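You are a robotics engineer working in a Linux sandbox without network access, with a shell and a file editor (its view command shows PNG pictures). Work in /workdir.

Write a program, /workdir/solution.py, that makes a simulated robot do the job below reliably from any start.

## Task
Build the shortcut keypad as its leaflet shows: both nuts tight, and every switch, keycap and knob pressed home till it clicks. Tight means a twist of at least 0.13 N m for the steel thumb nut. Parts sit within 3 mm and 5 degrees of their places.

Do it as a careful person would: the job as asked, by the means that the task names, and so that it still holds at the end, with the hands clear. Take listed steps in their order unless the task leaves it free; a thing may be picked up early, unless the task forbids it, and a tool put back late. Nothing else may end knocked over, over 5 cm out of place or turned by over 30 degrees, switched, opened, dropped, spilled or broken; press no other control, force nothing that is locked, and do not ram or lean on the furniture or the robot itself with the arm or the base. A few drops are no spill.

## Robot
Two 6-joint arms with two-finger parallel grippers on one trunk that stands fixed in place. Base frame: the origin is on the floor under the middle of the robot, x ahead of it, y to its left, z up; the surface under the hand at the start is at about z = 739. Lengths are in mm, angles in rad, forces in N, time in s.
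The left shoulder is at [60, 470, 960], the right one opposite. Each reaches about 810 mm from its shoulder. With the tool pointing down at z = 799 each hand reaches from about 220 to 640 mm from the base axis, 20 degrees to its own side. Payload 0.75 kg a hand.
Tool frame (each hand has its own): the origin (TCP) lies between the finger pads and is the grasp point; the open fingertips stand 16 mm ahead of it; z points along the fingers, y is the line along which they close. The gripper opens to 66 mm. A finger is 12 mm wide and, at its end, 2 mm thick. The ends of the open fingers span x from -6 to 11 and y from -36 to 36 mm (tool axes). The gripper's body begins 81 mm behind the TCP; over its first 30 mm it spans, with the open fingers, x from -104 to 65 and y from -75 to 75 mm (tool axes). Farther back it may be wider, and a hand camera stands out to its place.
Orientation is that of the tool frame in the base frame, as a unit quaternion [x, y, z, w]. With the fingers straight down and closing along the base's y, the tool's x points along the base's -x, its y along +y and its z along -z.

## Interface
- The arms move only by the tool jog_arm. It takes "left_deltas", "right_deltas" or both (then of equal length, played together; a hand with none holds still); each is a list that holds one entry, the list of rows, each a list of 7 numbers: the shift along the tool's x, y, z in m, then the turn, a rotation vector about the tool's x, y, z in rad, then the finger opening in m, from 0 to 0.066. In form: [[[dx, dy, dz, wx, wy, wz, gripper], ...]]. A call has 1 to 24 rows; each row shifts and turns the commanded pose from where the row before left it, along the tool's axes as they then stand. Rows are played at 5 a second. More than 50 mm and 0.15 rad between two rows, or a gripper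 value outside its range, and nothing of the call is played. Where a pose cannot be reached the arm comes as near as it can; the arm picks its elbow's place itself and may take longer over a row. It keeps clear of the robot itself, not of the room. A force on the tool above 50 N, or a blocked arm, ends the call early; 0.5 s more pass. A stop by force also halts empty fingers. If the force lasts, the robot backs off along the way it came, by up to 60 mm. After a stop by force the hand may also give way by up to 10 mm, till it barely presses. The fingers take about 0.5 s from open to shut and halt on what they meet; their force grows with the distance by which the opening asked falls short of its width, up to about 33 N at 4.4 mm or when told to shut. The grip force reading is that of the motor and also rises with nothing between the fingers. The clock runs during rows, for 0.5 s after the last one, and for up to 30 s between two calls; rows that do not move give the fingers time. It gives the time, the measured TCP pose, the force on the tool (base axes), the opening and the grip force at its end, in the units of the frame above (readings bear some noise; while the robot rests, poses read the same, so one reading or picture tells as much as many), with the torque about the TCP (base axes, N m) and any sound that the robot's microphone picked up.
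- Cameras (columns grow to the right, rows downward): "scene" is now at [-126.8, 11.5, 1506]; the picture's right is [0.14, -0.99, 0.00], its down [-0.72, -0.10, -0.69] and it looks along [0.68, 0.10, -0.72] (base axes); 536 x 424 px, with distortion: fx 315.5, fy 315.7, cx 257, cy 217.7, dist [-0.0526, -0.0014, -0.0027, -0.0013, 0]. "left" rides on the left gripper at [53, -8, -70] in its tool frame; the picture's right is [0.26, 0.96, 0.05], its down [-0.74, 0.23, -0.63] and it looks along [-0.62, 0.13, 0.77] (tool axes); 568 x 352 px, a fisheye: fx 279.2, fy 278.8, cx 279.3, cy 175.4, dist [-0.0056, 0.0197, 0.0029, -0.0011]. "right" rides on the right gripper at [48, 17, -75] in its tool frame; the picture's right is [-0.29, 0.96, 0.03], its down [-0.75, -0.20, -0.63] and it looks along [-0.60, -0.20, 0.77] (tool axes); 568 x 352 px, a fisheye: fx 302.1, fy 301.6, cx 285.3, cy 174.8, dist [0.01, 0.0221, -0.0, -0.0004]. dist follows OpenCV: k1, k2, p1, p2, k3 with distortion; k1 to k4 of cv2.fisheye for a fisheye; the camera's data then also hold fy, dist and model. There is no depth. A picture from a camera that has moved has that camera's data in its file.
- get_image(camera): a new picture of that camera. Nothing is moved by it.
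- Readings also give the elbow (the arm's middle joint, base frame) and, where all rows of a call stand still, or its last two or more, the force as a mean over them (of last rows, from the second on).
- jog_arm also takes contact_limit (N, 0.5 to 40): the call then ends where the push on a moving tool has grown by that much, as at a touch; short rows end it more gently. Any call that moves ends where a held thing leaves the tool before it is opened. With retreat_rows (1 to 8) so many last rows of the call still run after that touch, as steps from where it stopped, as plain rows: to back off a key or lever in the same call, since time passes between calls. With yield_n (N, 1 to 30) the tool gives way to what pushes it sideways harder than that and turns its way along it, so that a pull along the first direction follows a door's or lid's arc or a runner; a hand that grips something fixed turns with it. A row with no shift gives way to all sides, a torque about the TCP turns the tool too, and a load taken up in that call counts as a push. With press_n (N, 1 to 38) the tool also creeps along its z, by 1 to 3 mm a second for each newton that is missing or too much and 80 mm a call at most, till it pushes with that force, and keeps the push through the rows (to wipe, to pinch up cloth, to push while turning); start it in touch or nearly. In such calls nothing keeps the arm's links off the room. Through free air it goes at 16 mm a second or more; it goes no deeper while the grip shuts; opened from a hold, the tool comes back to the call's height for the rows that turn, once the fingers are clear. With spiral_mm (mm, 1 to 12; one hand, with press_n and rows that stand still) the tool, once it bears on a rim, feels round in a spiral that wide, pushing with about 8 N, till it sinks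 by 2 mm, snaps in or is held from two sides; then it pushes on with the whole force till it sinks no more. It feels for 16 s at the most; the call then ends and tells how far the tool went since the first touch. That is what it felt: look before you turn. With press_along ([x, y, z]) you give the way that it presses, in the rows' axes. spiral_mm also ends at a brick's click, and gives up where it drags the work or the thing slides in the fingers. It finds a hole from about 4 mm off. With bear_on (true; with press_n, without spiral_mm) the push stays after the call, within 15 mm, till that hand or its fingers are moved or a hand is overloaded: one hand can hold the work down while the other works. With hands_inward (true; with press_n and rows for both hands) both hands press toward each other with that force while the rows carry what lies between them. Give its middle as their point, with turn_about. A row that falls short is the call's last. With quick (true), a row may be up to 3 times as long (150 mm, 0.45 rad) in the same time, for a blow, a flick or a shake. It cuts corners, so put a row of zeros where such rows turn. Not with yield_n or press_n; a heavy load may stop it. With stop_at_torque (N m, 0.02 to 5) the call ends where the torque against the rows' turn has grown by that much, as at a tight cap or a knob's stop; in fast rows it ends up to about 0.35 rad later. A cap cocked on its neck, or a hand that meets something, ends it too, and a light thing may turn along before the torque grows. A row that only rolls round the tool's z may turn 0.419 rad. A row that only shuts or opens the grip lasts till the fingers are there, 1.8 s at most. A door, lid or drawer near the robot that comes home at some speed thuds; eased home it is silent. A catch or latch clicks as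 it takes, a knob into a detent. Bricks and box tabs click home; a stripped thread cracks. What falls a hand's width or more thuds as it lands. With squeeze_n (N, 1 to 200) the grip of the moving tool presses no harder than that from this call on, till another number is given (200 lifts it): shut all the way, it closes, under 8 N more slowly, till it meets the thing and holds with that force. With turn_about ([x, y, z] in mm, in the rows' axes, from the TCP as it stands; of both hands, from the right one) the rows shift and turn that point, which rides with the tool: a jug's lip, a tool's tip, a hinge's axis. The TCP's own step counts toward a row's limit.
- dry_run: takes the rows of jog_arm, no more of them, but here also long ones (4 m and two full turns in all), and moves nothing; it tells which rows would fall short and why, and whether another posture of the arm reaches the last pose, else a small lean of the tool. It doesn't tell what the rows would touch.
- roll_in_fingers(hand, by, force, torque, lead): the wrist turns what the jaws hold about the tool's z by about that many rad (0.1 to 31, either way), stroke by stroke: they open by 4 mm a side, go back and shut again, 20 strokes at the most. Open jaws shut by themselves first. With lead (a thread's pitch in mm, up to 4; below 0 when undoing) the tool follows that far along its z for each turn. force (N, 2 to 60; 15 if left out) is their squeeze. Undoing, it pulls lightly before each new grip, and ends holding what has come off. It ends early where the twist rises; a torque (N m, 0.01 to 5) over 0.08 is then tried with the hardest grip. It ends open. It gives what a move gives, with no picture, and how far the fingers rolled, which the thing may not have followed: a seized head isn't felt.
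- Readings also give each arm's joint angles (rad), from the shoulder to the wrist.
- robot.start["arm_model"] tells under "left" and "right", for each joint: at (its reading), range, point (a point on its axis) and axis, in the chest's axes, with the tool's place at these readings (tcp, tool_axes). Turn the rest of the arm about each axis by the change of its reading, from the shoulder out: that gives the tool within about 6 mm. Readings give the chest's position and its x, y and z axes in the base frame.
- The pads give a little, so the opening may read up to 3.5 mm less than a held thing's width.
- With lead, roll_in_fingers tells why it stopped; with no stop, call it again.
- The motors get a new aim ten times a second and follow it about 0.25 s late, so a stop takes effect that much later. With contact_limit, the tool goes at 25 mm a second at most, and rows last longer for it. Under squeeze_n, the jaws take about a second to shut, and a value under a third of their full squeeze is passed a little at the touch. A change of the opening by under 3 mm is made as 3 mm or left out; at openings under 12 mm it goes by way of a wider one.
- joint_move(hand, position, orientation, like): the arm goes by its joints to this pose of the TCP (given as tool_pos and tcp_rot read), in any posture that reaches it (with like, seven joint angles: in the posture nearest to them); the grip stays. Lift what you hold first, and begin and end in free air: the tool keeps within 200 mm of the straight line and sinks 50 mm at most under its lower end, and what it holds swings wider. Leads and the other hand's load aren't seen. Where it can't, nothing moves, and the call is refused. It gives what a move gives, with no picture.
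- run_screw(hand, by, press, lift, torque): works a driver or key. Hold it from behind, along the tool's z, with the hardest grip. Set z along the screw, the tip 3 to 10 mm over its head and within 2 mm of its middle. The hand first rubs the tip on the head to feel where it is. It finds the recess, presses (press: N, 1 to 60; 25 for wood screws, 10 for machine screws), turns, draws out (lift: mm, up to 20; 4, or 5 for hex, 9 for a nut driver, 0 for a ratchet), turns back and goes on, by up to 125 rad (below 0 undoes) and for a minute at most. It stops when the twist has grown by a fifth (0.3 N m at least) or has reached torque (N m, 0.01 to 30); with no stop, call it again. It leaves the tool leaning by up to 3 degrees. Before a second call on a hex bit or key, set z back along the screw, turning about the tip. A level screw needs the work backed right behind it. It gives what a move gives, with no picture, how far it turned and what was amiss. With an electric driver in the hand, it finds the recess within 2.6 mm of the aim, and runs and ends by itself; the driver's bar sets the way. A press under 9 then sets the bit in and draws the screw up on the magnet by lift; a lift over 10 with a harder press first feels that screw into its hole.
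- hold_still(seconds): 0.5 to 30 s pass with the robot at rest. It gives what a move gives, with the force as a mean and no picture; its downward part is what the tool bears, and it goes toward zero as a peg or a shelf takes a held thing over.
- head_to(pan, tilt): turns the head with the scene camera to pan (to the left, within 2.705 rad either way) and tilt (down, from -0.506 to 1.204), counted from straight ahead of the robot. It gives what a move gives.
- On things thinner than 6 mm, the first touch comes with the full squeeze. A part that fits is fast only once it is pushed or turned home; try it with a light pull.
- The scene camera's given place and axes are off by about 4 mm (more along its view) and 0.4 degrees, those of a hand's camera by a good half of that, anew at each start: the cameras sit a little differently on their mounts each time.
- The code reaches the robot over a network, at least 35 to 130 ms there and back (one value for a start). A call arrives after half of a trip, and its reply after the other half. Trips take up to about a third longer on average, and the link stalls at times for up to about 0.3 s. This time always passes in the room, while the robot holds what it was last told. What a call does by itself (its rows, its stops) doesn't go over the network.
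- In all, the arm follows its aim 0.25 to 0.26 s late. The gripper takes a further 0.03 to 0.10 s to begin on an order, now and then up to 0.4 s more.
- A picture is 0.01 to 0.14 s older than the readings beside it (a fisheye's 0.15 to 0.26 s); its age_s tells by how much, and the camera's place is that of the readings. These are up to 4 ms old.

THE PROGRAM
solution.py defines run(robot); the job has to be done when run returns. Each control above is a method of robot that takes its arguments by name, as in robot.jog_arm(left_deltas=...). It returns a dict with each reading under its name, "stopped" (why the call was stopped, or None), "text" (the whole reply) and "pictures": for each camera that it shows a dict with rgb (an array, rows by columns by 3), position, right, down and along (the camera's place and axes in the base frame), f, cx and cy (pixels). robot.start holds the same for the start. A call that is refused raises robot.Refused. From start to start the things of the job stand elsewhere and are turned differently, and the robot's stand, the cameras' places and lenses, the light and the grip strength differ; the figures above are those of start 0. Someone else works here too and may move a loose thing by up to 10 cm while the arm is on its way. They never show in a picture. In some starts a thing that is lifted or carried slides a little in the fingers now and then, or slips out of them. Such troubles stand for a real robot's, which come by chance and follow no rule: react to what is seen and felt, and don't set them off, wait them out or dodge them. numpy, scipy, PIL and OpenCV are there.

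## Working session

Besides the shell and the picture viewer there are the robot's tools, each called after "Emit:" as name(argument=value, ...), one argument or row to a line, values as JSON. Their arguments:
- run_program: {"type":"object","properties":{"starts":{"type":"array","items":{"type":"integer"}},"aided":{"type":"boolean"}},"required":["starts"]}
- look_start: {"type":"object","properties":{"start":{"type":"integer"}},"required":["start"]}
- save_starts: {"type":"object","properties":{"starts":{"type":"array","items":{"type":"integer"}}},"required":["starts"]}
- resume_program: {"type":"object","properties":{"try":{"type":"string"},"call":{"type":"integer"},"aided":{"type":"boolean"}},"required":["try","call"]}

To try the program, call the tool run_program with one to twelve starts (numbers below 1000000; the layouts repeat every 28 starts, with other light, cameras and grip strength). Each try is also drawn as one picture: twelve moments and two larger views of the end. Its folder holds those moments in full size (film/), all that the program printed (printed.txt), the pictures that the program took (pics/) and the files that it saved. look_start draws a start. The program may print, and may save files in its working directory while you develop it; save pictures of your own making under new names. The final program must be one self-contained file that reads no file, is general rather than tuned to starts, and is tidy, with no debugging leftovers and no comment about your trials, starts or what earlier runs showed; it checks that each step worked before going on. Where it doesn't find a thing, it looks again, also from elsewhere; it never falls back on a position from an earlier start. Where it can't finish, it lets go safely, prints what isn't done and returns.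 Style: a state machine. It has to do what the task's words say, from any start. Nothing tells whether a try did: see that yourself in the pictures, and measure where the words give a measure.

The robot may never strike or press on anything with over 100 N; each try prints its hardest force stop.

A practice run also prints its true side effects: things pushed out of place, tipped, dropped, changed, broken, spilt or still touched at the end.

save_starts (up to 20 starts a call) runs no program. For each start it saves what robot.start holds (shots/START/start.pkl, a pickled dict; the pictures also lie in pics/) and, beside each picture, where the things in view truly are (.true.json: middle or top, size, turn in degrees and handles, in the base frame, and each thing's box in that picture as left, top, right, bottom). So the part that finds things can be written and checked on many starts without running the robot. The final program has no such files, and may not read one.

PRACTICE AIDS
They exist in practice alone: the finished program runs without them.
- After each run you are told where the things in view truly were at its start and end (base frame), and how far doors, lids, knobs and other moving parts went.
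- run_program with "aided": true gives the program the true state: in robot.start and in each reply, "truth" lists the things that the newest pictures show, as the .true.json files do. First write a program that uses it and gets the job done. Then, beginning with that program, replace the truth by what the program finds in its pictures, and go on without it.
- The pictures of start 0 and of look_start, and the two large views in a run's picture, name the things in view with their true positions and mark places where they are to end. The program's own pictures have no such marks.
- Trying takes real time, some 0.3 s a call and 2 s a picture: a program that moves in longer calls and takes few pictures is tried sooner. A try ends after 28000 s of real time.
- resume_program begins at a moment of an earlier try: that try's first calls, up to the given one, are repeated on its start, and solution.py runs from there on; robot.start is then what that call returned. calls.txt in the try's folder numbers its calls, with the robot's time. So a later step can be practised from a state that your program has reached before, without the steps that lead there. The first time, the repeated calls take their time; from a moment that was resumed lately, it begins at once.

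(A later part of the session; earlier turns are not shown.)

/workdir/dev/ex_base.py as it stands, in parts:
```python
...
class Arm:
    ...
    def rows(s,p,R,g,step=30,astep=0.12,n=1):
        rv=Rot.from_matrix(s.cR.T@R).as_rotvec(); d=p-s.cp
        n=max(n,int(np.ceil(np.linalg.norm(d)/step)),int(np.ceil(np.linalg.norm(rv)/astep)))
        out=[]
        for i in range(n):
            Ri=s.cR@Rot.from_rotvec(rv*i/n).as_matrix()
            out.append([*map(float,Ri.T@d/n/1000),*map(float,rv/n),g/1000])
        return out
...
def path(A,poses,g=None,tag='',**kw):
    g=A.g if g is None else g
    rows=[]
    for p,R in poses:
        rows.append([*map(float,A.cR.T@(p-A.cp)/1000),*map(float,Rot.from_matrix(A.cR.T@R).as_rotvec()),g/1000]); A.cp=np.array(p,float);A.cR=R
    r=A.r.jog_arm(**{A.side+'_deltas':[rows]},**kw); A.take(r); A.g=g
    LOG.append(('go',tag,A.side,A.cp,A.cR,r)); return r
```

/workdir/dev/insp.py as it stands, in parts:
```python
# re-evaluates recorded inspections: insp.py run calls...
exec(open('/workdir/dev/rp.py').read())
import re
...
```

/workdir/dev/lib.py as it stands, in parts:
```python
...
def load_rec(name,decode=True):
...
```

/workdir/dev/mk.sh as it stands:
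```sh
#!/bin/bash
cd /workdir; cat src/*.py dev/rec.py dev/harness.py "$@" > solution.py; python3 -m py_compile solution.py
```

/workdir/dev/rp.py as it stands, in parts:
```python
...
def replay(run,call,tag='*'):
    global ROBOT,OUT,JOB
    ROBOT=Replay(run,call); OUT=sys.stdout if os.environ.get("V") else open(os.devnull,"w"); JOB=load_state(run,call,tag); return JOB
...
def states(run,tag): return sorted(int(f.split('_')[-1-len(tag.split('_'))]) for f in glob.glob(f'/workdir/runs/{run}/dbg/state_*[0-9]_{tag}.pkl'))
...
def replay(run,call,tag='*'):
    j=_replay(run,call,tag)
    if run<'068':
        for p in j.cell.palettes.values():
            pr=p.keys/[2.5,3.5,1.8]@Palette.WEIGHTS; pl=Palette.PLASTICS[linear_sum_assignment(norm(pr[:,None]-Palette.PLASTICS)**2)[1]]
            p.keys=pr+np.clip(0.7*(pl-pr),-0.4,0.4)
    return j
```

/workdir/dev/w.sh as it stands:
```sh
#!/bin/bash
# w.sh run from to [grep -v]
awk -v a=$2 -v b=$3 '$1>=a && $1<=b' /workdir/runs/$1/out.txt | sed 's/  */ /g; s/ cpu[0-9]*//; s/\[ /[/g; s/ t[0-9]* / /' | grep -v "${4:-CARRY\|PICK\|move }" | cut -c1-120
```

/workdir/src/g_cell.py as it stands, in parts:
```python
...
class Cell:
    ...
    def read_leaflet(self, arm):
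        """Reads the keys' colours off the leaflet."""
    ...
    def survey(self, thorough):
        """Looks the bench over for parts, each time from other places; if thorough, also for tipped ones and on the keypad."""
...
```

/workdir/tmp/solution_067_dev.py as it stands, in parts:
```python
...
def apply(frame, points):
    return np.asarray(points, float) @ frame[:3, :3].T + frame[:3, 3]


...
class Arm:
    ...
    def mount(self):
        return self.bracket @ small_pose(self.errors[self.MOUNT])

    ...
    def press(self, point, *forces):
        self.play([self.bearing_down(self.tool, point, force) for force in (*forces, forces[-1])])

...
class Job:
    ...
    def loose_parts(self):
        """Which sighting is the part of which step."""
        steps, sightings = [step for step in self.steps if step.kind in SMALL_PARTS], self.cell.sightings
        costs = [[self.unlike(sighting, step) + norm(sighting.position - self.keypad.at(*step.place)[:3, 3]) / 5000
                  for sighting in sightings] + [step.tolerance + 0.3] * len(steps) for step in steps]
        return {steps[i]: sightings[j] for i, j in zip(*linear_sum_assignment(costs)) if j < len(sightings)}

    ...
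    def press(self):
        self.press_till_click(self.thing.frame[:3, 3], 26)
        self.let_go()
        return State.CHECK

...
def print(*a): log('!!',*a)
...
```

```bash
cd /workdir && cat > /tmp/a.py <<'E'
exec(open('/workdir/dev/rp.py').read())
P=builtins.print
run='067_start118'
j=replay(run,states(run,'SURVEY')[0],'SURVEY')
t0=time.process_time()
try: P(j.survey())
except Done as e: P('done',e)
P(time.process_time()-t0,[p.keys.round(1).tolist() for p in j.cell.palettes.values()][:1],len(j.loose_parts()))
j=replay(run,682,'PRESS'); P(j.press(),j.arm.clicked,ROBOT.n)
j=replay('067_start120',1029,'PRESS'); P(j.press(),j.arm.clicked,ROBOT.n)
for run in ('067_start116','067_start136'):
    j=replay(run,states(run,'SURVEY')[0],'SURVEY')
    def tr(arm,t,**k): P(arm.side,apply(t,arm.mount[:3,3]).round(),j.room.leaflet[:3,3].round()); raise Done
    j.cell.travel=tr
    for a in j.cell.arms:
        try: j.cell.read_leaflet(a)
        except Done: pass
E
python /tmp/a.py; rm -rf tmp/src_069; cp -r src tmp/src_069; bash dev/mk.sh dev/full.py; cat dev/full.py; ls STOP; du -sh runs
```

```text
State.CHOOSE
22.314890249 [[[0.0, 1.0, 0.4], [0.0, 0.8, 1.4], [0.0, -0.4, 1.4], [1.2, -0.6, 0.9], [0.0, 1.6, 1.3], [1.6, 1.7, 0.0], [0.0, 0.1, 0.1]]] 18
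State.CHECK False 689
State.CHECK True 1035
left [348. -48. 872.] [575. -94. 737.]
right [ 399. -209.  912.] [575. -94. 737.]
left [381. -64. 834.] [541. -86. 731.]
right [ 366. -201.  902.] [541. -86. 731.]


SKIPPED=[]
def until(j):
    if j.state is State.CHOOSE and j.step.setbacks>=j.PATIENCE and j.step in j.steps:
        if j.step.kind in BOARDS or len(SKIPPED)>=1: return True
        SKIPPED.append(j.step); log('!! SKIP',j.step); j.steps.remove(j.step)
        if j.step.kind is SWITCH: j.steps=[s for s in j.steps if not (s.kind is KEYCAP and s.number==j.step.number)]
        j.step=j.steps[0] if j.steps else j.step
        return State.CHOOSE
def run(robot):
    drive(Job(begin(robot)), until)
11G	runs
ls: cannot access 'STOP': No such file or directory
```

Emit:
run_program(
  starts=[172,192,170,185,208,179,175,191,171,173,177,181],
  aided=true,
)

```text
start 172: the program ran to its end; ended at 2424 s after 1482 calls; force stops 0; side effects: none; picture: runs/069_start172/film.png
truly, at the start (base frame, mm): keypad base middle [475.0, -86.0, 752.0], turned -95.0 degrees; keypad circuit board middle [287.0, -186.0, 747.0], turned 77.0 degrees; switch plate middle [338.0, 82.0, 759.0], turned -93.0 degrees; steel thumb nut middle [473.0, -448.0, 742.0], turned 71.0 degrees; steel thumb nut middle [362.0, -318.0, 742.0], turned 114.0 degrees; blue key switch middle [543.0, -18.0, 746.0], turned 152.0 degrees; orange key switch middle [569.0, 216.0, 746.0], turned -75.0 degrees; yellow key switch middle [542.0, 44.0, 746.0], turned -130.0 degrees; green key switch middle [617.0, 163.0, 746.0], turned -44.0 degrees; pink key switch middle [435.0, 184.0, 752.0], turned 89.0 degrees; red key switch middle [555.0, 88.0, 746.0], turned 128.0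 degrees; white key switch middle [281.0, 98.0, 746.0], turned -23.0 degrees; blue keycap middle [370.0, -84.0, 742.0], turned -64.0 degrees; orange keycap middle [539.0, -87.0, 742.0], turned 169.0 degrees; yellow keycap middle [382.0, -151.0, 742.0], turned -127.0 degrees; green keycap middle [402.0, -264.0, 742.0], turned 149.0 degrees
truly, at the end (base frame, mm): keypad base middle [411.0, -28.0, 752.0], turned -92.0 degrees; keypad circuit board middle [411.0, -28.0, 766.0], turned -91.0 degrees; switch plate middle [411.0, -29.0, 760.0], turned -92.0 degrees; steel thumb nut middle [420.0, -126.0, 767.0], turned -148.0 degrees; steel thumb nut middle [426.0, 69.0, 767.0], turned -94.0 degrees; orange key switch middle [396.0, 19.0, 763.0], turned -91.0 degrees; yellow key switch middle [396.0, -5.0, 763.0], turned 179.0 degrees; red key switch middle [394.0, -75.0, 763.0], turned 89.0 degrees; white key switch middle [393.0, -99.0, 763.0], turned -1.0 degrees; blue keycap middle [397.0, 42.0, 774.0], turned 178.0 degrees; orange keycap middle [396.0, 19.0, 774.0], turned -92.0 degrees; yellow keycap middle [396.0, -5.0, 774.0], turned -2.0 degrees; green keycap middle [395.0, -28.0, 774.0], turned 178.0 degrees; pink keycap middle [395.0, -52.0, 774.0], turned -91.0 degrees; red keycap middle [394.0, -75.0, 774.0], turned 178.0 degrees; white keycap middle [393.0, -99.0, 774.0], turned 178.0 degrees

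start 192: the program ran to its end; ended at 3535 s after 2090 calls; force stops 0; side effects: none; picture: runs/069_start192/film.png
truly, at the start (base frame, mm): keypad base middle [392.0, -114.0, 744.0], turned -98.0 degrees; keypad circuit board middle [265.0, -226.0, 740.0], turned 91.0 degrees; switch plate middle [294.0, 129.0, 751.0], turned 89.0 degrees; steel thumb nut middle [321.0, -381.0, 735.0], turned -88.0 degrees; steel thumb nut middle [294.0, -50.0, 735.0], turned 174.0 degrees; blue key switch middle [500.0, 122.0, 739.0], turned 148.0 degrees; orange key switch middle [505.0, 10.0, 739.0], turned -17.0 degrees; yellow key switch middle [411.0, 210.0, 739.0], turned 91.0 degrees; pink key switch middle [495.0, -40.0, 739.0], turned 171.0 degrees; red key switch middle [574.0, 221.0, 739.0], turned 90.0 degrees; green key switch middle [201.0, -19.0, 739.0], turned -61.0 degrees; white key switch middle [460.0, 206.0, 739.0], turned 137.0 degrees; blue keycap middle [315.0, -84.0, 734.0], turned -33.0 degrees; orange keycap middle [424.0, -326.0, 734.0], turned 84.0 degrees; yellow keycap middle [449.0, -259.0, 734.0], turned 109.0 degrees; pink keycap middle [484.0, -333.0, 734.0], turned -133.0 degrees
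truly, at the end (base frame, mm): keypad base middle [375.0, -53.0, 744.0], turned -89.0 degrees; keypad circuit board middle [375.0, -53.0, 759.0], turned -89.0 degrees; switch plate middle [375.0, -53.0, 752.0], turned -89.0 degrees; steel thumb nut middle [389.0, -150.0, 759.0], turned 142.0 degrees; red key switch middle [360.0, -77.0, 756.0], turned 1.0 degrees; green key switch middle [361.0, -100.0, 756.0], turned 1.0 degrees; white key switch middle [361.0, -124.0, 756.0], turned -179.0 degrees; blue keycap middle [358.0, 17.0, 766.0], turned -180.0 degrees; orange keycap middle [359.0, -7.0, 766.0], turned -179.0 degrees; yellow keycap middle [359.0, -30.0, 766.0], turned -180.0 degrees; pink keycap middle [360.0, -54.0, 766.0], turned -90.0 degrees; red keycap middle [360.0, -77.0, 766.0], turned 1.0 degrees; green keycap middle [361.0, -100.0, 766.0], turned 91.0 degrees; white keycap middle [361.0, -124.0, 766.0], turned -89.0 degrees; black knob middle [392.0, -88.0, 765.0], turned 98.0 degrees; green shorts middle [341.0, 417.0, 761.0], its own corners (two of the hem, then the upper outer ends) [[299.0, 449.0, 731.0], [325.0, 336.0, 731.0], [373.0, 373.0, 733.0], [394.0, 407.0, 731.0]], the middle of its top edge [450.0, 389.0, 749.0], 23% lying open

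start 170: the program ran to its end; ended at 2848 s after 1695 calls; force stops 0; side effects: none; picture: runs/069_start170/film.png
truly, at the start (base frame, mm): keypad base middle [531.0, 34.0, 744.0], turned -92.0 degrees; keypad circuit board middle [365.0, 137.0, 749.0], turned -90.0 degrees; switch plate middle [425.0, -112.0, 743.0], turned -91.0 degrees; steel thumb nut middle [530.0, -259.0, 734.0], turned -25.0 degrees; steel thumb nut middle [414.0, -268.0, 734.0], turned -9.0 degrees; pink key switch middle [545.0, 203.0, 744.0], turned 163.0 degrees; orange key switch middle [640.0, 169.0, 738.0], turned 19.0 degrees; yellow key switch middle [663.0, 277.0, 738.0], turned 10.0 degrees; red key switch middle [448.0, 89.0, 738.0], turned 126.0 degrees; green key switch middle [376.0, 283.0, 738.0], turned 161.0 degrees; blue key switch middle [452.0, 321.0, 738.0], turned -96.0 degrees; white key switch middle [523.0, 298.0, 744.0], turned -60.0 degrees; pink keycap middle [347.0, -247.0, 734.0], turned -11.0 degrees; orange keycap middle [446.0, 143.0, 734.0], turned 147.0 degrees; yellow keycap middle [560.0, -235.0, 734.0], turned -66.0 degrees; red keycap middle [545.0, -194.0, 734.0], turned 89.0 degrees
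truly, at the end (base frame, mm): keypad base middle [476.0, 1.0, 744.0], turned -91.0 degrees; keypad circuit board middle [476.0, 1.0, 758.0], turned -91.0 degrees; switch plate middle [476.0, 1.0, 752.0], turned -91.0 degrees; steel thumb nut middle [487.0, -95.0, 759.0], turned 59.0 degrees; steel thumb nut middle [489.0, 98.0, 759.0], turned 78.0 degrees; yellow key switch middle [461.0, 25.0, 755.0], turned -90.0 degrees; red key switch middle [461.0, 1.0, 755.0], turned -90.0 degrees; green key switch middle [461.0, -22.0, 755.0], turned -91.0 degrees; blue key switch middle [460.0, -45.0, 755.0], turned -1.0 degrees; white key switch middle [460.0, -68.0, 755.0], turned -91.0 degrees; pink keycap middle [462.0, 71.0, 765.0], turned -90.0 degrees; orange keycap middle [461.0, 48.0, 765.0], turned -91.0 degrees; yellow keycap middle [461.0, 25.0, 765.0], turned -91.0 degrees; red keycap middle [461.0, 1.0, 765.0], turned 179.0 degrees; green keycap middle [461.0, -22.0, 765.0], turned 180.0 degrees; blue keycap middle [460.0, -45.0, 765.0], turned -1.0 degrees

start 185: the program ran to its end; ended at 2038 s after 1267 calls; force stops 0; side effects: none; picture: runs/069_start185/film.png
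truly, at the start (base frame, mm): keypad base middle [443.0, 78.0, 748.0], turned -109.0 degrees; keypad circuit board middle [372.0, 270.0, 753.0], turned 111.0 degrees; switch plate middle [313.0, -68.0, 745.0], turned 86.0 degrees; steel thumb nut middle [550.0, -196.0, 737.0], turned 33.0 degrees; steel thumb nut middle [503.0, -100.0, 737.0], turned -23.0 degrees; blue key switch middle [537.0, 131.0, 742.0], turned 66.0 degrees; orange key switch middle [496.0, 375.0, 742.0], turned 149.0 degrees; yellow key switch middle [261.0, 212.0, 742.0], turned -93.0 degrees; green key switch middle [677.0, 318.0, 742.0], turned 120.0 degrees; pink key switch middle [295.0, 80.0, 742.0], turned -31.0 degrees; red key switch middle [520.0, 231.0, 747.0], turned -121.0 degrees; white key switch middle [618.0, 283.0, 742.0], turned 86.0 degrees; blue keycap middle [550.0, 77.0, 737.0], turned -93.0 degrees; orange keycap middle [391.0, -126.0, 737.0], turned -101.0 degrees; yellow keycap middle [462.0, -241.0, 737.0], turned -97.0 degrees; green keycap middle [421.0, -180.0, 737.0], turned -14.0 degrees
truly, at the end (base frame, mm): keypad base middle [422.0, 89.0, 748.0], turned -107.0 degrees; keypad circuit board middle [422.0, 89.0, 762.0], turned -107.0 degrees; switch plate middle [422.0, 89.0, 756.0], turned -107.0 degrees; steel thumb nut middle [404.0, -11.0, 764.0], turned -117.0 degrees; steel thumb nut middle [462.0, 181.0, 763.0], turned 32.0 degrees; green key switch middle [407.0, 94.0, 759.0], turned 73.0 degrees; pink key switch middle [400.0, 71.0, 759.0], turned -17.0 degrees; blue keycap middle [428.0, 163.0, 770.0], turned -17.0 degrees; orange keycap middle [421.0, 140.0, 770.0], turned 163.0 degrees; yellow keycap middle [414.0, 117.0, 770.0], turned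 -107.0 degrees; green keycap middle [407.0, 94.0, 770.0], turned -107.0 degrees; pink keycap middle [400.0, 71.0, 770.0], turned -17.0 degrees; red keycap middle [393.0, 48.0, 770.0], turned -106.0 degrees; white keycap middle [386.0, 25.0, 770.0], turned -107.0 degrees; black knob middle [427.0, 50.0, 769.0], turned -102.0 degrees; black knob middle [448.0, 119.0, 769.0], turned -84.0 degrees

start 208: the program ran to its end; ended at 2592 s after 1595 calls; force stops 0; side effects: none; picture: runs/069_start208/film.png
truly, at the start (base frame, mm): keypad base middle [455.0, 37.0, 742.0], turned -86.0 degrees; keypad circuit board middle [310.0, 190.0, 747.0], turned -94.0 degrees; switch plate middle [322.0, -120.0, 740.0], turned -85.0 degrees; steel thumb nut middle [656.0, -302.0, 732.0], turned 126.0 degrees; steel thumb nut middle [348.0, 267.0, 732.0], turned 89.0 degrees; orange key switch middle [578.0, 285.0, 735.0], turned 11.0 degrees; yellow key switch middle [555.0, 354.0, 736.0], turned 112.0 degrees; red key switch middle [360.0, 152.0, 736.0], turned 42.0 degrees; blue key switch middle [474.0, 265.0, 742.0], turned 57.0 degrees; pink key switch middle [617.0, 305.0, 736.0], turned -91.0 degrees; green keycap middle [486.0, -251.0, 732.0], turned 65.0 degrees; orange keycap middle [567.0, -258.0, 732.0], turned 89.0 degrees; yellow keycap middle [518.0, 94.0, 732.0], turned -51.0 degrees; blue keycap middle [436.0, -187.0, 732.0], turned 176.0 degrees; pink keycap middle [550.0, -115.0, 732.0], turned -117.0 degrees; white keycap middle [339.0, 14.0, 732.0], turned 83.0 degrees
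truly, at the end (base frame, mm): keypad base middle [412.0, 13.0, 742.0], turned -91.0 degrees; keypad circuit board middle [412.0, 13.0, 755.0], turned -91.0 degrees; switch plate middle [412.0, 13.0, 749.0], turned -91.0 degrees; steel thumb nut middle [421.0, -80.0, 756.0], turned -50.0 degrees; steel thumb nut middle [425.0, 106.0, 756.0], turned 29.0 degrees; yellow key switch middle [397.0, 36.0, 753.0], turned -1.0 degrees; red key switch middle [397.0, 13.0, 753.0], turned -1.0 degrees; blue key switch middle [396.0, -9.0, 753.0], turned -1.0 degrees; green keycap middle [398.0, 80.0, 762.0], turned -1.0 degrees; orange keycap middle [398.0, 58.0, 762.0], turned 89.0 degrees; yellow keycap middle [397.0, 36.0, 762.0], turned -91.0 degrees; red keycap middle [397.0, 13.0, 762.0], turned 178.0 degrees; blue keycap middle [396.0, -9.0, 762.0], turned -91.0 degrees; pink keycap middle [396.0, -31.0, 762.0], turned -91.0 degrees; white keycap middle [396.0, -53.0, 762.0], turned 89.0 degrees; black knob middle [427.0, 46.0, 761.0], turned 155.0 degrees

start 179: the program ran to its end; ended at 2483 s after 1534 calls; force stops 0; side effects: none; picture: runs/069_start179/film.png
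truly, at the start (base frame, mm): keypad base middle [559.0, -103.0, 748.0], turned 97.0 degrees; keypad circuit board middle [364.0, -204.0, 743.0], turned 93.0 degrees; switch plate middle [493.0, 79.0, 750.0], turned 12.0 degrees; steel thumb nut middle [712.0, -302.0, 738.0], turned -108.0 degrees; steel thumb nut middle [480.0, -398.0, 738.0], turned 34.0 degrees; blue key switch middle [628.0, -25.0, 742.0], turned -105.0 degrees; orange key switch middle [479.0, -55.0, 742.0], turned -48.0 degrees; yellow key switch middle [432.0, 189.0, 742.0], turned -168.0 degrees; green key switch middle [382.0, 155.0, 742.0], turned 113.0 degrees; pink key switch middle [333.0, 235.0, 742.0], turned 125.0 degrees; red key switch middle [438.0, -42.0, 742.0], turned -156.0 degrees; white key switch middle [624.0, 148.0, 742.0], turned -164.0 degrees; blue keycap middle [550.0, 46.0, 738.0], turned -31.0 degrees; orange keycap middle [703.0, 231.0, 738.0], turned 176.0 degrees; yellow keycap middle [453.0, -120.0, 738.0], turned 58.0 degrees; green keycap middle [688.0, -387.0, 738.0], turned 91.0 degrees
truly, at the end (base frame, mm): keypad base middle [443.0, -77.0, 748.0], turned 96.0 degrees; keypad circuit board middle [443.0, -77.0, 762.0], turned 96.0 degrees; switch plate middle [443.0, -78.0, 755.0], turned 96.0 degrees; steel thumb nut middle [442.0, -177.0, 763.0], turned -167.0 degrees; blue key switch middle [467.0, -147.0, 759.0], turned -84.0 degrees; orange key switch middle [464.0, -123.0, 759.0], turned -84.0 degrees; yellow key switch middle [462.0, -99.0, 759.0], turned -173.0 degrees; green key switch middle [459.0, -76.0, 759.0], turned -174.0 degrees; pink key switch middle [456.0, -52.0, 759.0], turned -84.0 degrees; red key switch middle [454.0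, -29.0, 759.0], turned 6.0 degrees; blue keycap middle [467.0, -147.0, 769.0], turned 7.0 degrees; orange keycap middle [464.0, -123.0, 769.0], turned 97.0 degrees; yellow keycap middle [462.0, -99.0, 769.0], turned 96.0 degrees; green keycap middle [459.0, -76.0, 769.0], turned -174.0 degrees; pink keycap middle [456.0, -52.0, 769.0], turned 97.0 degrees; red keycap middle [454.0, -29.0, 769.0], turned 96.0 degrees

start 175: the program ran to its end; ended at 2151 s after 1289 calls; force stops 0; side effects: none; picture: runs/069_start175/film.png
truly, at the start (base frame, mm): keypad base middle [434.0, -18.0, 752.0], turned -67.0 degrees; keypad circuit board middle [581.0, 357.0, 747.0], turned -174.0 degrees; switch plate middle [320.0, -108.0, 750.0], turned 92.0 degrees; steel thumb nut middle [252.0, -30.0, 742.0], turned -169.0 degrees; steel thumb nut middle [516.0, -221.0, 742.0], turned -148.0 degrees; blue key switch middle [258.0, 98.0, 746.0], turned 22.0 degrees; orange key switch middle [428.0, 275.0, 752.0], turned -177.0 degrees; yellow key switch middle [299.0, 315.0, 746.0], turned 152.0 degrees; green key switch middle [548.0, 51.0, 746.0], turned 15.0 degrees; pink key switch middle [250.0, 313.0, 746.0], turned -23.0 degrees; red key switch middle [356.0, 230.0, 746.0], turned 91.0 degrees; white key switch middle [376.0, 138.0, 746.0], turned 66.0 degrees; blue keycap middle [400.0, -269.0, 742.0], turned -28.0 degrees; orange keycap middle [415.0, -179.0, 742.0], turned 161.0 degrees; yellow keycap middle [511.0, -164.0, 742.0], turned -38.0 degrees; green keycap middle [263.0, -96.0, 742.0], turned 6.0 degrees
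truly, at the end (base frame, mm): keypad base middle [423.0, -16.0, 752.0], turned -69.0 degrees; keypad circuit board middle [424.0, -16.0, 765.0], turned -69.0 degrees; switch plate middle [424.0, -16.0, 759.0], turned -69.0 degrees; steel thumb nut middle [401.0, 75.0, 766.0], turned 8.0 degrees; steel thumb nut middle [466.0, -98.0, 766.0], turned -76.0 degrees; orange key switch middle [394.0, 20.0, 762.0], turned 111.0 degrees; yellow key switch middle [402.0, 0.0, 762.0], turned 110.0 degrees; green key switch middle [410.0, -21.0, 762.0], turned 21.0 degrees; pink key switch middle [418.0, -42.0, 762.0], turned 111.0 degrees; red key switch middle [425.0, -63.0, 762.0], turned 19.0 degrees; white key switch middle [433.0, -84.0, 762.0], turned -70.0 degrees; blue keycap middle [386.0, 41.0, 772.0], turned -160.0 degrees; orange keycap middle [394.0, 20.0, 772.0], turned 111.0 degrees; yellow keycap middle [402.0, 0.0, 772.0], turned -70.0 degrees; green keycap middle [410.0, -21.0, 772.0], turned -69.0 degrees; pink keycap middle [418.0, -42.0, 772.0], turned 21.0 degrees

start 191: the program ran to its end; ended at 2160 s after 1315 calls; force stops 0; side effects: none; picture: runs/069_start191/film.png
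truly, at the start (base frame, mm): keypad base middle [439.0, 34.0, 740.0], turned -96.0 degrees; keypad circuit board middle [286.0, 196.0, 745.0], turned -91.0 degrees; switch plate middle [274.0, -90.0, 738.0], turned 86.0 degrees; steel thumb nut middle [465.0, -176.0, 730.0], turned 103.0 degrees; steel thumb nut middle [337.0, 6.0, 730.0], turned -118.0 degrees; orange key switch middle [344.0, 145.0, 734.0], turned -85.0 degrees; yellow key switch middle [565.0, 349.0, 734.0], turned -6.0 degrees; red key switch middle [518.0, 255.0, 734.0], turned -116.0 degrees; blue key switch middle [467.0, 182.0, 734.0], turned -90.0 degrees; white key switch middle [530.0, 328.0, 734.0], turned -31.0 degrees; pink keycap middle [394.0, -108.0, 730.0], turned 105.0 degrees; orange keycap middle [597.0, -216.0, 730.0], turned -142.0 degrees; yellow keycap middle [352.0, -275.0, 730.0], turned 172.0 degrees; green keycap middle [552.0, -283.0, 730.0], turned -28.0 degrees; red keycap middle [373.0, 38.0, 730.0], turned -64.0 degrees; blue keycap middle [232.0, 90.0, 730.0], turned 92.0 degrees
truly, at the end (base frame, mm): keypad base middle [424.0, 41.0, 740.0], turned -95.0 degrees; keypad circuit board middle [424.0, 41.0, 753.0], turned -95.0 degrees; switch plate middle [424.0, 41.0, 747.0], turned -95.0 degrees; steel thumb nut middle [427.0, -55.0, 754.0], turned -39.0 degrees; steel thumb nut middle [444.0, 136.0, 754.0], turned 88.0 degrees; pink key switch middle [415.0, 111.0, 751.0], turned -5.0 degrees; orange key switch middle [413.0, 89.0, 751.0], turned -5.0 degrees; red key switch middle [407.0, 20.0, 751.0], turned 175.0 degrees; blue key switch middle [405.0, -3.0, 751.0], turned 85.0 degrees; pink keycap middle [415.0, 111.0, 761.0], turned 84.0 degrees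; orange keycap middle [413.0, 89.0, 761.0], turned 175.0 degrees; yellow keycap middle [411.0, 66.0, 761.0], turned -5.0 degrees; green keycap middle [409.0, 43.0, 761.0], turned 175.0 degrees; red keycap middle [407.0, 20.0, 761.0], turned -5.0 degrees; blue keycap middle [405.0, -3.0, 761.0], turned 175.0 degrees; white keycap middle [402.0, -26.0, 761.0], turned -5.0 degrees

start 171: the program ran to its end; ended at 2436 s after 1498 calls; force stops 0; side effects: none; picture: runs/069_start171/film.png
truly, at the start (base frame, mm): keypad base middle [469.0, -45.0, 740.0], turned 96.0 degrees; keypad circuit board middle [330.0, 227.0, 745.0], turned -82.0 degrees; switch plate middle [315.0, -3.0, 738.0], turned 90.0 degrees; steel thumb nut middle [266.0, 269.0, 730.0], turned 94.0 degrees; blue key switch middle [282.0, 371.0, 734.0], turned 10.0 degrees; orange key switch middle [498.0, 132.0, 734.0], turned -144.0 degrees; yellow key switch middle [417.0, 172.0, 734.0], turned -31.0 degrees; green key switch middle [275.0, 136.0, 734.0], turned 149.0 degrees; pink key switch middle [383.0, 294.0, 734.0], turned 92.0 degrees; red key switch middle [625.0, 341.0, 734.0], turned -56.0 degrees; white key switch middle [508.0, 275.0, 740.0], turned -118.0 degrees; blue keycap middle [451.0, -220.0, 730.0], turned 46.0 degrees; orange keycap middle [430.0, 117.0, 730.0], turned -164.0 degrees; yellow keycap middle [298.0, -139.0, 730.0], turned 127.0 degrees; green keycap middle [356.0, -183.0, 730.0], turned -122.0 degrees; pink keycap middle [527.0, 88.0, 730.0], turned 16.0 degrees
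truly, at the end (base frame, mm): keypad base middle [446.0, -17.0, 740.0], turned 97.0 degrees; keypad circuit board middle [445.0, -16.0, 753.0], turned 97.0 degrees; switch plate middle [445.0, -17.0, 747.0], turned 97.0 degrees; steel thumb nut middle [422.0, 75.0, 754.0], turned 162.0 degrees; steel thumb nut middle [446.0, -111.0, 754.0], turned 41.0 degrees; blue key switch middle [469.0, -82.0, 751.0], turned 7.0 degrees; orange key switch middle [466.0, -60.0, 751.0], turned -173.0 degrees; yellow key switch middle [463.0, -37.0, 751.0], turned -173.0 degrees; green key switch middle [460.0, -15.0, 751.0], turned -83.0 degrees; pink key switch middle [457.0, 7.0, 751.0], turned -173.0 degrees; red key switch middle [454.0, 30.0, 751.0], turned -83.0 degrees; white key switch middle [451.0, 52.0, 751.0], turned 8.0 degrees; blue keycap middle [469.0, -82.0, 760.0], turned -82.0 degrees; orange keycap middle [466.0, -60.0, 760.0], turned 97.0 degrees; yellow keycap middle [463.0, -37.0, 760.0], turned 7.0 degrees; green keycap middle [460.0, -15.0, 760.0], turned 93.0 degrees

start 173: the program ran to its end; ended at 2438 s after 1478 calls; force stops 0; side effects: none; picture: runs/069_start173/film.png
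truly, at the start (base frame, mm): keypad base middle [502.0, 78.0, 755.0], turned -74.0 degrees; keypad circuit board middle [366.0, -99.0, 751.0], turned 100.0 degrees; switch plate middle [313.0, 185.0, 762.0], turned -81.0 degrees; steel thumb nut middle [477.0, -75.0, 745.0], turned 101.0 degrees; steel thumb nut middle [429.0, 37.0, 745.0], turned -140.0 degrees; green key switch middle [597.0, 378.0, 749.0], turned -74.0 degrees; orange key switch middle [349.0, 308.0, 749.0], turned 137.0 degrees; yellow key switch middle [492.0, 279.0, 756.0], turned -127.0 degrees; red key switch middle [319.0, 352.0, 749.0], turned 132.0 degrees; blue key switch middle [359.0, 248.0, 749.0], turned -68.0 degrees; pink key switch middle [417.0, 199.0, 749.0], turned -58.0 degrees; white key switch middle [383.0, 114.0, 749.0], turned 74.0 degrees; green keycap middle [461.0, -269.0, 745.0], turned -53.0 degrees; orange keycap middle [506.0, -154.0, 745.0], turned 129.0 degrees; yellow keycap middle [602.0, -164.0, 745.0], turned -177.0 degrees; red keycap middle [301.0, -73.0, 745.0], turned -170.0 degrees
truly, at the end (base frame, mm): keypad base middle [422.0, 4.0, 755.0], turned -94.0 degrees; keypad circuit board middle [422.0, 5.0, 769.0], turned -94.0 degrees; switch plate middle [422.0, 5.0, 763.0], turned -94.0 degrees; steel thumb nut middle [428.0, -94.0, 770.0], turned -41.0 degrees; steel thumb nut middle [440.0, 102.0, 770.0], turned -72.0 degrees; yellow key switch middle [408.0, 29.0, 767.0], turned 86.0 degrees; red key switch middle [406.0, 6.0, 767.0], turned -93.0 degrees; green keycap middle [411.0, 77.0, 777.0], turned -94.0 degrees; orange keycap middle [410.0, 53.0, 777.0], turned 86.0 degrees; yellow keycap middle [408.0, 29.0, 777.0], turned -94.0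 degrees; red keycap middle [406.0, 6.0, 777.0], turned 176.0 degrees; blue keycap middle [405.0, -18.0, 777.0], turned 175.0 degrees; pink keycap middle [403.0, -41.0, 777.0], turned 85.0 degrees; white keycap middle [402.0, -65.0, 777.0], turned -4.0 degrees; black knob middle [435.0, -31.0, 776.0], turned -159.0 degrees; black knob middle [440.0, 39.0, 776.0], turned -20.0 degrees

start 177: the program ran to its end; ended at 2391 s after 1427 calls; force stops 0; side effects: none; picture: runs/069_start177/film.png
truly, at the start (base frame, mm): keypad base middle [474.0, 52.0, 751.0], turned 91.0 degrees; keypad circuit board middle [282.0, 250.0, 756.0], turned -92.0 degrees; switch plate middle [339.0, -83.0, 749.0], turned -73.0 degrees; steel thumb nut middle [371.0, 158.0, 742.0], turned 155.0 degrees; steel thumb nut middle [483.0, -131.0, 742.0], turned 83.0 degrees; blue key switch middle [418.0, 355.0, 752.0], turned -9.0 degrees; orange key switch middle [479.0, 200.0, 746.0], turned 19.0 degrees; yellow key switch middle [447.0, 198.0, 746.0], turned 23.0 degrees; green key switch middle [573.0, 353.0, 746.0], turned -147.0 degrees; pink key switch middle [291.0, 372.0, 746.0], turned -170.0 degrees; red key switch middle [390.0, 100.0, 746.0], turned -83.0 degrees; white key switch middle [352.0, 264.0, 746.0], turned -72.0 degrees; blue keycap middle [438.0, -112.0, 742.0], turned -113.0 degrees; orange keycap middle [337.0, -217.0, 742.0], turned 6.0 degrees; yellow keycap middle [408.0, 63.0, 742.0], turned -135.0 degrees; green keycap middle [542.0, 83.0, 742.0], turned 103.0 degrees
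truly, at the end (base frame, mm): keypad base middle [447.0, 34.0, 751.0], turned 89.0 degrees; keypad circuit board middle [447.0, 34.0, 765.0], turned 89.0 degrees; switch plate middle [447.0, 33.0, 759.0], turned 89.0 degrees; steel thumb nut middle [437.0, 127.0, 765.0], turned -130.0 degrees; steel thumb nut middle [435.0, -59.0, 765.0], turned 163.0 degrees; blue key switch middle [461.0, -34.0, 762.0], turned -1.0 degrees; orange key switch middle [462.0, -11.0, 762.0], turned 179.0 degrees; yellow key switch middle [462.0, 11.0, 762.0], turned 179.0 degrees; green key switch middle [462.0, 33.0, 762.0], turned -91.0 degrees; pink key switch middle [462.0, 56.0, 762.0], turned 89.0 degrees; blue keycap middle [461.0, -34.0, 772.0], turned 179.0 degrees; orange keycap middle [462.0, -11.0, 772.0], turned -91.0 degrees; yellow keycap middle [462.0, 11.0, 772.0], turned 0.0 degrees; green keycap middle [462.0, 33.0, 772.0], turned 0.0 degrees; pink keycap middle [462.0, 56.0, 772.0], turned -91.0 degrees; red keycap middle [463.0, 78.0, 772.0], turned -91.0 degrees

start 181: the program ran to its end; ended at 2317 s after 1400 calls; force stops 0; side effects: none; picture: runs/069_start181/film.png
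truly, at the start (base frame, mm): keypad base middle [466.0, -12.0, 743.0], turned -110.0 degrees; keypad circuit board middle [331.0, 137.0, 749.0], turned 73.0 degrees; switch plate middle [304.0, -106.0, 740.0], turned 80.0 degrees; steel thumb nut middle [246.0, -112.0, 732.0], turned -141.0 degrees; steel thumb nut middle [484.0, -145.0, 732.0], turned 140.0 degrees; green key switch middle [431.0, 136.0, 736.0], turned 20.0 degrees; orange key switch middle [547.0, 255.0, 743.0], turned -45.0 degrees; yellow key switch middle [484.0, 150.0, 736.0], turned 86.0 degrees; red key switch middle [413.0, 50.0, 736.0], turned 128.0 degrees; blue key switch middle [423.0, 196.0, 736.0], turned 146.0 degrees; pink key switch middle [531.0, 121.0, 736.0], turned -116.0 degrees; white key switch middle [409.0, 327.0, 736.0], turned 72.0 degrees; green keycap middle [459.0, -197.0, 732.0], turned -119.0 degrees; orange keycap middle [367.0, -54.0, 732.0], turned -95.0 degrees; yellow keycap middle [230.0, -257.0, 732.0], turned 100.0 degrees; red keycap middle [394.0, -11.0, 732.0], turned -153.0 degrees
truly, at the end (base frame, mm): keypad base middle [380.0, -49.0, 743.0], turned -86.0 degrees; keypad circuit board middle [380.0, -49.0, 757.0], turned -86.0 degrees; switch plate middle [380.0, -49.0, 750.0], turned -86.0 degrees; steel thumb nut middle [385.0, 51.0, 758.0], turned -130.0 degrees; steel thumb nut middle [398.0, -148.0, 758.0], turned -75.0 degrees; yellow key switch middle [362.0, -26.0, 754.0], turned 4.0 degrees; red key switch middle [364.0, -50.0, 754.0], turned -176.0 degrees; blue key switch middle [366.0, -74.0, 754.0], turned 4.0 degrees; pink key switch middle [367.0, -98.0, 754.0], turned -175.0 degrees; white key switch middle [369.0, -122.0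, 754.0], turned -87.0 degrees; green keycap middle [359.0, 21.0, 764.0], turned 93.0 degrees; orange keycap middle [361.0, -3.0, 764.0], turned 93.0 degrees; yellow keycap middle [362.0, -26.0, 764.0], turned 5.0 degrees; red keycap middle [364.0, -50.0, 764.0], turned -86.0 degrees; blue keycap middle [366.0, -74.0, 764.0], turned 94.0 degrees; pink keycap middle [367.0, -98.0, 764.0], turned 3.0 degrees
```

```bash
cd /workdir; for r in runs/069_*; do echo "== $r snaps $(grep -c 'heard: snap' $r/out.txt) pops $(grep -c 'heard.*pop' $r/out.txt)"; grep '!!\|thud\|crack' $r/out.txt | cut -c1-130; done
```

```text
== runs/069_start170 snaps 16 pops 0
224 t413 !! switch plate: it does not go onto the studs
275 t497 !! switch plate: the hand does not get down to it
328 t573 !! done switch plate 2.5
1567 t2615 !! done keycap 7 1.5
== runs/069_start171 snaps 16 pops 0
393 t657 !! thumb nut 1: the right arm was stopped: stopped in row 1 (right hand): the held thing left the tool; the commanded pos
438 t731 !! done thumb nut 1 1.5
575 t924 !! thumb nut 2: the left arm was stopped: stopped in row 1 (left hand): the held thing left the tool; the commanded pose 
620 t1005 !! done thumb nut 2 1
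== runs/069_start172 snaps 16 pops 0
156 t294 !! circuit board: the keypad is not where it was
175 t332 !! circuit board: the keypad is not where it was
237 t438 !! done circuit board 2
783 t1301 !! done switch 2 1.5
979 t1631 !! done switch 5 1.5
1045 t1736 !! switch 6: it did not click
1070 t1774 !! switch 6: it did not click
1137 t1870 !! done switch 6 2
== runs/069_start173 snaps 17 pops 1
774 t1288 !! done switch 2 1.5
== runs/069_start175 snaps 16 pops 0
602 t996 !! switch 3: it is no longer there
749 t1270 !! done switch 3 3.0
== runs/069_start177 snaps 16 pops 0
561 t956 !! switch 2: it is no longer there
741 t1273 !! done switch 2 3.5
== runs/069_start179 snaps 16 pops 0
1139 t1836 !! keycap 1: it is no longer there
1238 t2018 !! done keycap 1 2.5
== runs/069_start181 snaps 16 pops 0
== runs/069_start185 snaps 16 pops 0
399 t677 !! done thumb nut 1 1.0
== runs/069_start191 snaps 16 pops 0
538 t915 !! switch 1: the hand does not get down to it
664 t1125 !! done switch 1 3.5
== runs/069_start192 snaps 16 pops 0
137 t264 !! circuit board: the keypad is not where it was
208 t393 !! circuit board: it does not sit at its place
247 t446 !! circuit board: it does not sit at its place
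288 t502 !! circuit board: it does not sit at its place
328 t556 !! done circuit board 4
587 t965 !! thumb nut 2: it is no longer there
682 t1154 !! thumb nut 2: it does not sit at its place
847 t1405 !! done thumb nut 2 3.5
913 t1513 !! switch 1: it did not click
925 t1536 !! switch 1: it does not sit at its place
960 t1603 !! switch 1: the hand does not get down to it
1040 t1743 !! done switch 1 3
1105 t1848 !! switch 2: it did not click
1132 t1888 !! switch 2: it did not click
1277 t2159 !! done switch 2 4.0
1809 t3042 !! keycap 7: the right arm was stopped: stopped in row 2 (right hand): the held thing left the tool; the commanded pose
1953 t3314 !! keycap 7: the right arm was stopped: stopped in row 7 (right hand): the held thing left the tool; the commanded pose
1994 t3377 !! done keycap 7 4.5
== runs/069_start208 snaps 16 pops 0
127 t230 !! circuit board: it does not go onto the studs
178 t302 !! done circuit board 1.5
306 t524 !! thumb nut 1: it is no longer there
490 t793 !! done thumb nut 1 1
955 t1576 !! done switch 2 4.0
```

```bash
cd /workdir && for r in runs/069_*; do echo -n "${r#runs/069_start}: "; awk '/twist/{a=b;b=c;c=$5} /CHECK thumb/{if(c){printf "[%s %s %s] ",a,b,c; p=1};a=b=c=""} /sits/{if(p){s=$0; sub(/.*sits/,"",s); gsub(/ +/," ",s); split(s,q,"]"); printf "%s] ",substr(q[1],1,17)};p=0}' $r/out.txt; echo; done; bash dev/w.sh 069_start192 120 330 'fit\|move' | cut -c1-175 | head -70
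```

```text
170: [0.236 0.199 0.315]  [-0.3 -0.1 25.1 ] [0.243 0.119 0.255]  [-0.1 -0.4 24.9 ] 
171: [0.111 0.268 0.107]  [-0.4 0.5 25.7 0] [0.221 0.118 0.246]  [-0.7 0.8 25.4 0] [0.227 0.140 0.167]  [ 0.5 -0.1 25.5 ] [0.114 0.119 0.250]  [ 0.2 -0.3 25.3 ] 
172: [0.198 0.234 0.203]  [-0.4 0.2 24.5 0] [0.193 0.167 0.234]  [ 0.2 -0.1 25. -] 
173: [0.132 0.242 0.252]  [-0.3 -0.7 25.2 ] [0.185 0.221 0.199]  [ 0.4 -0.2 24.9 ] 
175: [0.185 0.336 0.386]  [-0.5 -0.5 25.5 ] [0.272 0.172 0.172]  [ 0. -1. 25.8 -1] 
177: [0.162 0.232 0.248]  [-0.2 0.3 25.4 0] [0.196 0.234 0.279]  [ 0.5 0.3 24.7 0] 
179: [0.114 0.279 0.327]  [ 0. 0.3 25. 1.1] [ 0.434 0.373]  [ 0.3 0. 24.4 0.] 
181: [ 0.378 0.437]  [-0. 0.1 24.4 -0] [0.201 0.293 0.326]  [ 0.2 -0.7 24.9 ] 
185: [0.227 0.200 0.243]  [ 0.1 -0.5 25. -] [0.187 0.189 0.206]  [ 0.1 -0.1 26.2 ] 
191: [0.151 0.326 0.327]  [-0.6 0.6 22.6 -] [0.105 0.258 0.375]  [ 0. -0.1 25.6 -] 
192: [0.222 0.152 0.242]  [-0.4 -0.8 26.3 ] [0.188 0.108 0.253]  [ 0.6 -0.3 26.3 ] 
208: [0.230 0.280 0.350]  [-0.2 -0.5 25.6 ] [ 0.341 0.341]  [ 0.4 -0.5 25.7 ] 
124 inspect keycap 0.82 tip0.0 [235.4 -66.9 7.8] col5 0.40
124 MAKE_ROOM circuit board
124 keypad [404. -106.] -> [414. -46.]
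124 SLIDE circuit board
134 unsettled [-1.44 1.88 -1.33 -0. ]
135 gap 3.1
137 !! circuit board: the keypad is not where it was
137 RECOVER circuit board
152 inspect keycap 0.84 tip0.0 [235.6 -67. 6.4] col5 0.35
152 MAKE_ROOM circuit board
152 keypad [393. -118.] -> [403. -48.]
152 SLIDE circuit board
162 unsettled [-0.29 -0.23 0.01 0.01]
163 gap 2.9
168 gap 10.9
176 MAKE_ROOM circuit board
176 keypad [401. -56.] -> [401. -56.]
176 FIND circuit board
178 PLAN right direct lean 0.10 at [247. -194. 750.] hind 0.01
178 PICK circuit board
186 gap 9.7
187 CARRY circuit board
188 at [175.6 -134.8 29.6 0.1 0. -178.7] [380.9 -160.5 29.7] [-19. -165. 29.4] | keypad ci 264 -227 z22 yaw91 tilt0
191 at [-4.2 62.1 54.4 0.3 0.2 0.1] [-4.3 63.8 54.7] [-4.3 64.1 54.2] | keypad ci 459 -51 z48 yaw-90 tilt0
193 at [0.1 59.7 46.5 -0.1 -0. 0.1] [0.1 61.2 46.4] [0.1 61.7 46.5] | keypad ci 457 -55 z41 yaw-90 tilt0
193 THREAD circuit board
196 at [-0.5 0. 37.5 0.1 -1.1 -0.1] [-0.5 0.2 35.7] [-0.6 -0.1 39.5] | keypad ci 398 -54 z30 yaw-91 tilt1
198 at [0.9 -1.5 27.8 -0.9 -1.1 -0.3] [1. -1.1 25.7] [1. -2. 29.6] | keypad ci 396 -56 z20 yaw-91 tilt2
200 at [1.3 -2. 25.1 -1.1 -0.7 0.1] [1.3 -2.3 23.6] [1.3 -1.8 26.1] | keypad ci 395 -56 z18 yaw-90 tilt1
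204 CHECK circuit board
208 sits [-2.3 -1.1 22.6 -0.5 -0.2 0. ] | keypad ci 396 -56 z18 yaw-90 tilt0
208 !! circuit board: it does not sit at its place
208 RECOVER circuit board
214 MAKE_ROOM circuit board
214 keypad [397. -63.] -> [397. -63.]
214 FIND circuit board
216 PLAN right direct lean -0.00 at [412. -93. 765.] hind 0.00
216 PICK circuit board
224 gap 9.7
225 CARRY circuit board
226 at [-2.9 -1.3 47.3 -0.6 -0.1 0.1] [-3. -1.5 47. ] [-3. -1.1 47.4] | keypad ci 396 -55 z42 yaw-90 tilt0
228 at [-0.9 -41.1 55.5 0.1 -0.2 -0.3] [-0.9 -41.8 55.2] [-0.9 -42.7 56. ] | keypad ci 356 -56 z50 yaw-90 tilt0
230 at [1. -40.4 46.5 -0.1 -0.3 -0.3] [1.1 -41.1 45.8] [1. -42. 47.] | keypad ci 356 -57 z41 yaw-90 tilt0
230 THREAD circuit board
235 at [-0.2 0. 35.7 -0.4 -1. 0. ] [-0.2 0. 33.9] [-0.2 0. 37.3] | keypad ci 397 -56 z29 yaw-90 tilt1
237 at [0.9 -2.9 26.1 -1.1 -1.6 -0.5] [1.1 -2.1 22.9] [1. -3.9 28.7] | keypad ci 394 -56 z18 yaw-90 tilt2
239 at [1.1 -3.8 23.9 -0.7 -1.4 -0.6] [1.3 -2.8 21.3] [1.3 -5. 26.2] | keypad ci 393 -57 z18 yaw-90 tilt1
243 CHECK circuit board
247 sits [1.3 -1. 22.4 -0.2 -0.5 -0.5] | keypad ci 394 -56 z18 yaw-90 tilt0
247 !! circuit board: it does not sit at its place
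247 RECOVER circuit board
253 MAKE_ROOM circuit board
253 keypad [395. -60.] -> [395. -60.]
253 FIND circuit board
255 PLAN right direct lean 0.09 at [411. -24. 764.] hind 0.00
255 PICK circuit board
267 gap 9.7
268 CARRY circuit board
269 at [-0.3 -0.1 48.9 0.1 -0.2 -0.8] [-0.2 1.2 48.6] [-0.2 -1.4 49.2] | keypad ci 395 -54 z44 yaw-91 tilt0
271 at [1.4 -61.6 53.8 0. -0.2 0. ] [1.4 -63.3 53.5] [1.4 -63.2 54.2] | keypad ci 334 -57 z49 yaw-90 tilt0
273 at [-0.7 -59.6 49.2 -0.3 0.1 0.1] [-0.8 -61.4 49.3] [-0.8 -61.1 49. ] | keypad ci 336 -55 z44 yaw-90 tilt0
273 THREAD circuit board
276 at [-0.5 -0.6 37.5 -0.3 -1.2 -0.1] [-0.4 -0.5 35.5] [-0.5 -0.8 39.5] | keypad ci 395 -55 z32 yaw-90 tilt1
278 at [0.9 -1.8 29.1 -1.6 -0.8 -0.3] [1. -1.4 27.4] [1. -2.3 30.1] | keypad ci 394 -56 z24 yaw-90 tilt2
280 at [1.7 -1.5 26.7 -1.3 -0.3 -0.1] [1.7 -1.4 25.9] [1.7 -1.7 26.9] | keypad ci 393 -57 z20 yaw-90 tilt2
284 CHECK circuit board
288 sits [1.2 -0.8 21.7 -0.6 -0.5 -0.5] | keypad ci 394 -55 z18 yaw-90 tilt0
288 !! circuit board: it does not sit at its place
288 RECOVER circuit board
294 MAKE_ROOM circuit board
```

```bash
cd /workdir && bash dev/w.sh 069_start192 310 330 'fit\|move' | cut -c1-175 | tail -7; for r in runs/069_*; do grep -A1 'CHECK circuit' $r/out.txt | grep sits | tail -1 | sed 's/  */ /g'; done; python - <<'E'
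import sys; sys.path.insert(0,'dev')
from lib import *
for run in ('069_start185','069_start172','069_start171'):
    s=[];last=0
    for n,kw,r in load_rec(run,False):
        if n=='jog_arm' and isinstance(r,dict):
            side=list(kw)[0].split('_')[0]; rows=np.array(kw[side+'_deltas'][0])
            if not rows[:,:5].any() and rows[0,5]>0 and rows[0,6]==0:
                from scipy.spatial.transform import Rotation as R
                if r['n']-last>15: s.append('\n  |%d'%r['n'])
                last=r['n']; s.append('%d'%(-100*R.from_quat(r[side+'_tcp_rot']).as_matrix()[:,2]@r[side+'_torque']))
    print(run,' '.join(s))
E
```

```text
316 at [0.3 0.5 36.8 0.1 1.1 0.1] [0.3 0.3 38.7] [0.2 0.6 34.9] | keypad ci 393 -56 z30 yaw-90 tilt1
318 at [1.1 -1.4 28.2 -0.7 -0. -0.3] [1.2 -0.9 28. ] [1.2 -2. 28.1] | keypad ci 392 -56 z24 yaw-90 tilt1
320 at [2.3 -0.6 23.9 -0.4 -0.4 0.3] [2.3 -1.1 23.1] [2.3 -0.1 24.5] | keypad ci 393 -57 z19 yaw-89 tilt1
324 CHECK circuit board
328 sits [1. -0.4 21. -0.2 -0.6 -0.3] | keypad ci 393 -57 z18 yaw-89 tilt0
328 !! done circuit board 4
328 FIND switch plate
143 t266 sits [ 0.4 0.4 18.7 0. 0.2 -0.2] | keypad ci 470 -23 z18 yaw96 tilt0
237 t438 sits [ 0.3 -0. 19.3 0. -0.2 -0.3] | keypad ci 425 -31 z19 yaw-91 tilt0
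127 t245 sits [-0. 0.2 18.2 -0.4 0.1 0.1] | keypad ci 433 -15 z17 yaw-66 tilt0
172 t324 sits [-0.1 0.3 19. -1.1 -0.3 -0.1] | keypad ci 463 36 z18 yaw90 tilt0
301 t525 sits [-0.5 0.3 19.1 0.2 0.1 -0.1] | keypad ci 467 -104 z18 yaw98 tilt0
125 t230 sits [ 0.1 -0.2 18.4 -0. -0. 0. ] | keypad ci 463 -13 z18 yaw-110 tilt0
126 t232 sits [-0. -0.1 18.8 0.1 -0.2 -0.2] | keypad ci 438 82 z19 yaw-109 tilt0
130 t243 sits [-0.2 -0.1 18.6 -0.3 -0.3 -0.2] | keypad ci 435 37 z18 yaw-96 tilt0
178 t302 sits [-0.4 -0.2 18.8 0.1 0.1 -0.1] | keypad ci 453 38 z17 yaw-85 tilt0
069_start185 
  |309 0 
  |330 8 0 0 0 3 8 2 5 7 1 1 6 0 -1 4 6 4 7 0 1 1 3 4 4 4 4 4 9 0 0 0 4 0 6 12 18 22 19 24 
  |426 -1 
  |449 6 0 0 0 0 4 6 0 0 3 -2 0 1 2 2 4 2 0 21 13 18 18 20
069_start172 
  |384 4 
  |404 -3 -3 -1 4 3 2 2 4 5 7 0 -1 4 3 2 5 1 2 1 4 4 -3 1 5 1 2 0 1 2 3 1 0 4 6 0 -2 3 2 5 2 1 2 0 2 0 1 6 15 16 22 19 23 20 
  |524 7 
  |544 4 6 0 0 3 7 0 5 6 5 3 2 6 0 1 5 4 -2 2 2 0 2 -3 -1 -1 0 -1 6 0 4 0 4 0 -3 4 1 2 0 5 3 2 -3 -2 -3 12 0 4 10 15 20 21 19 16 23
069_start171 
  |284 4 
  |304 3 5 0 -1 1 1 5 2 0 4 4 1 -1 0 -1 4 7 4 0 0 3 6 0 2 3 2 -1 7 6 0 -3 1 3 -2 3 4 0 2 0 -1 3 0 0 2 4 3 8 -1 8 11 26 2 10 0 
  |419 6 15 12 3 21 16 3 22 11 5 24 
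  |462 2 
  |482 3 0 3 4 3 0 -1 0 0 2 1 3 0 4 -1 -1 0 -1 -2 7 3 -1 -1 1 0 -1 4 2 5 3 0 0 6 1 4 3 -3 2 0 0 1 2 2 4 2 -1 6 6 6 9 1 7 22 14 16 1 
  |603 20 20 15 5 18 15 11 11 25
```

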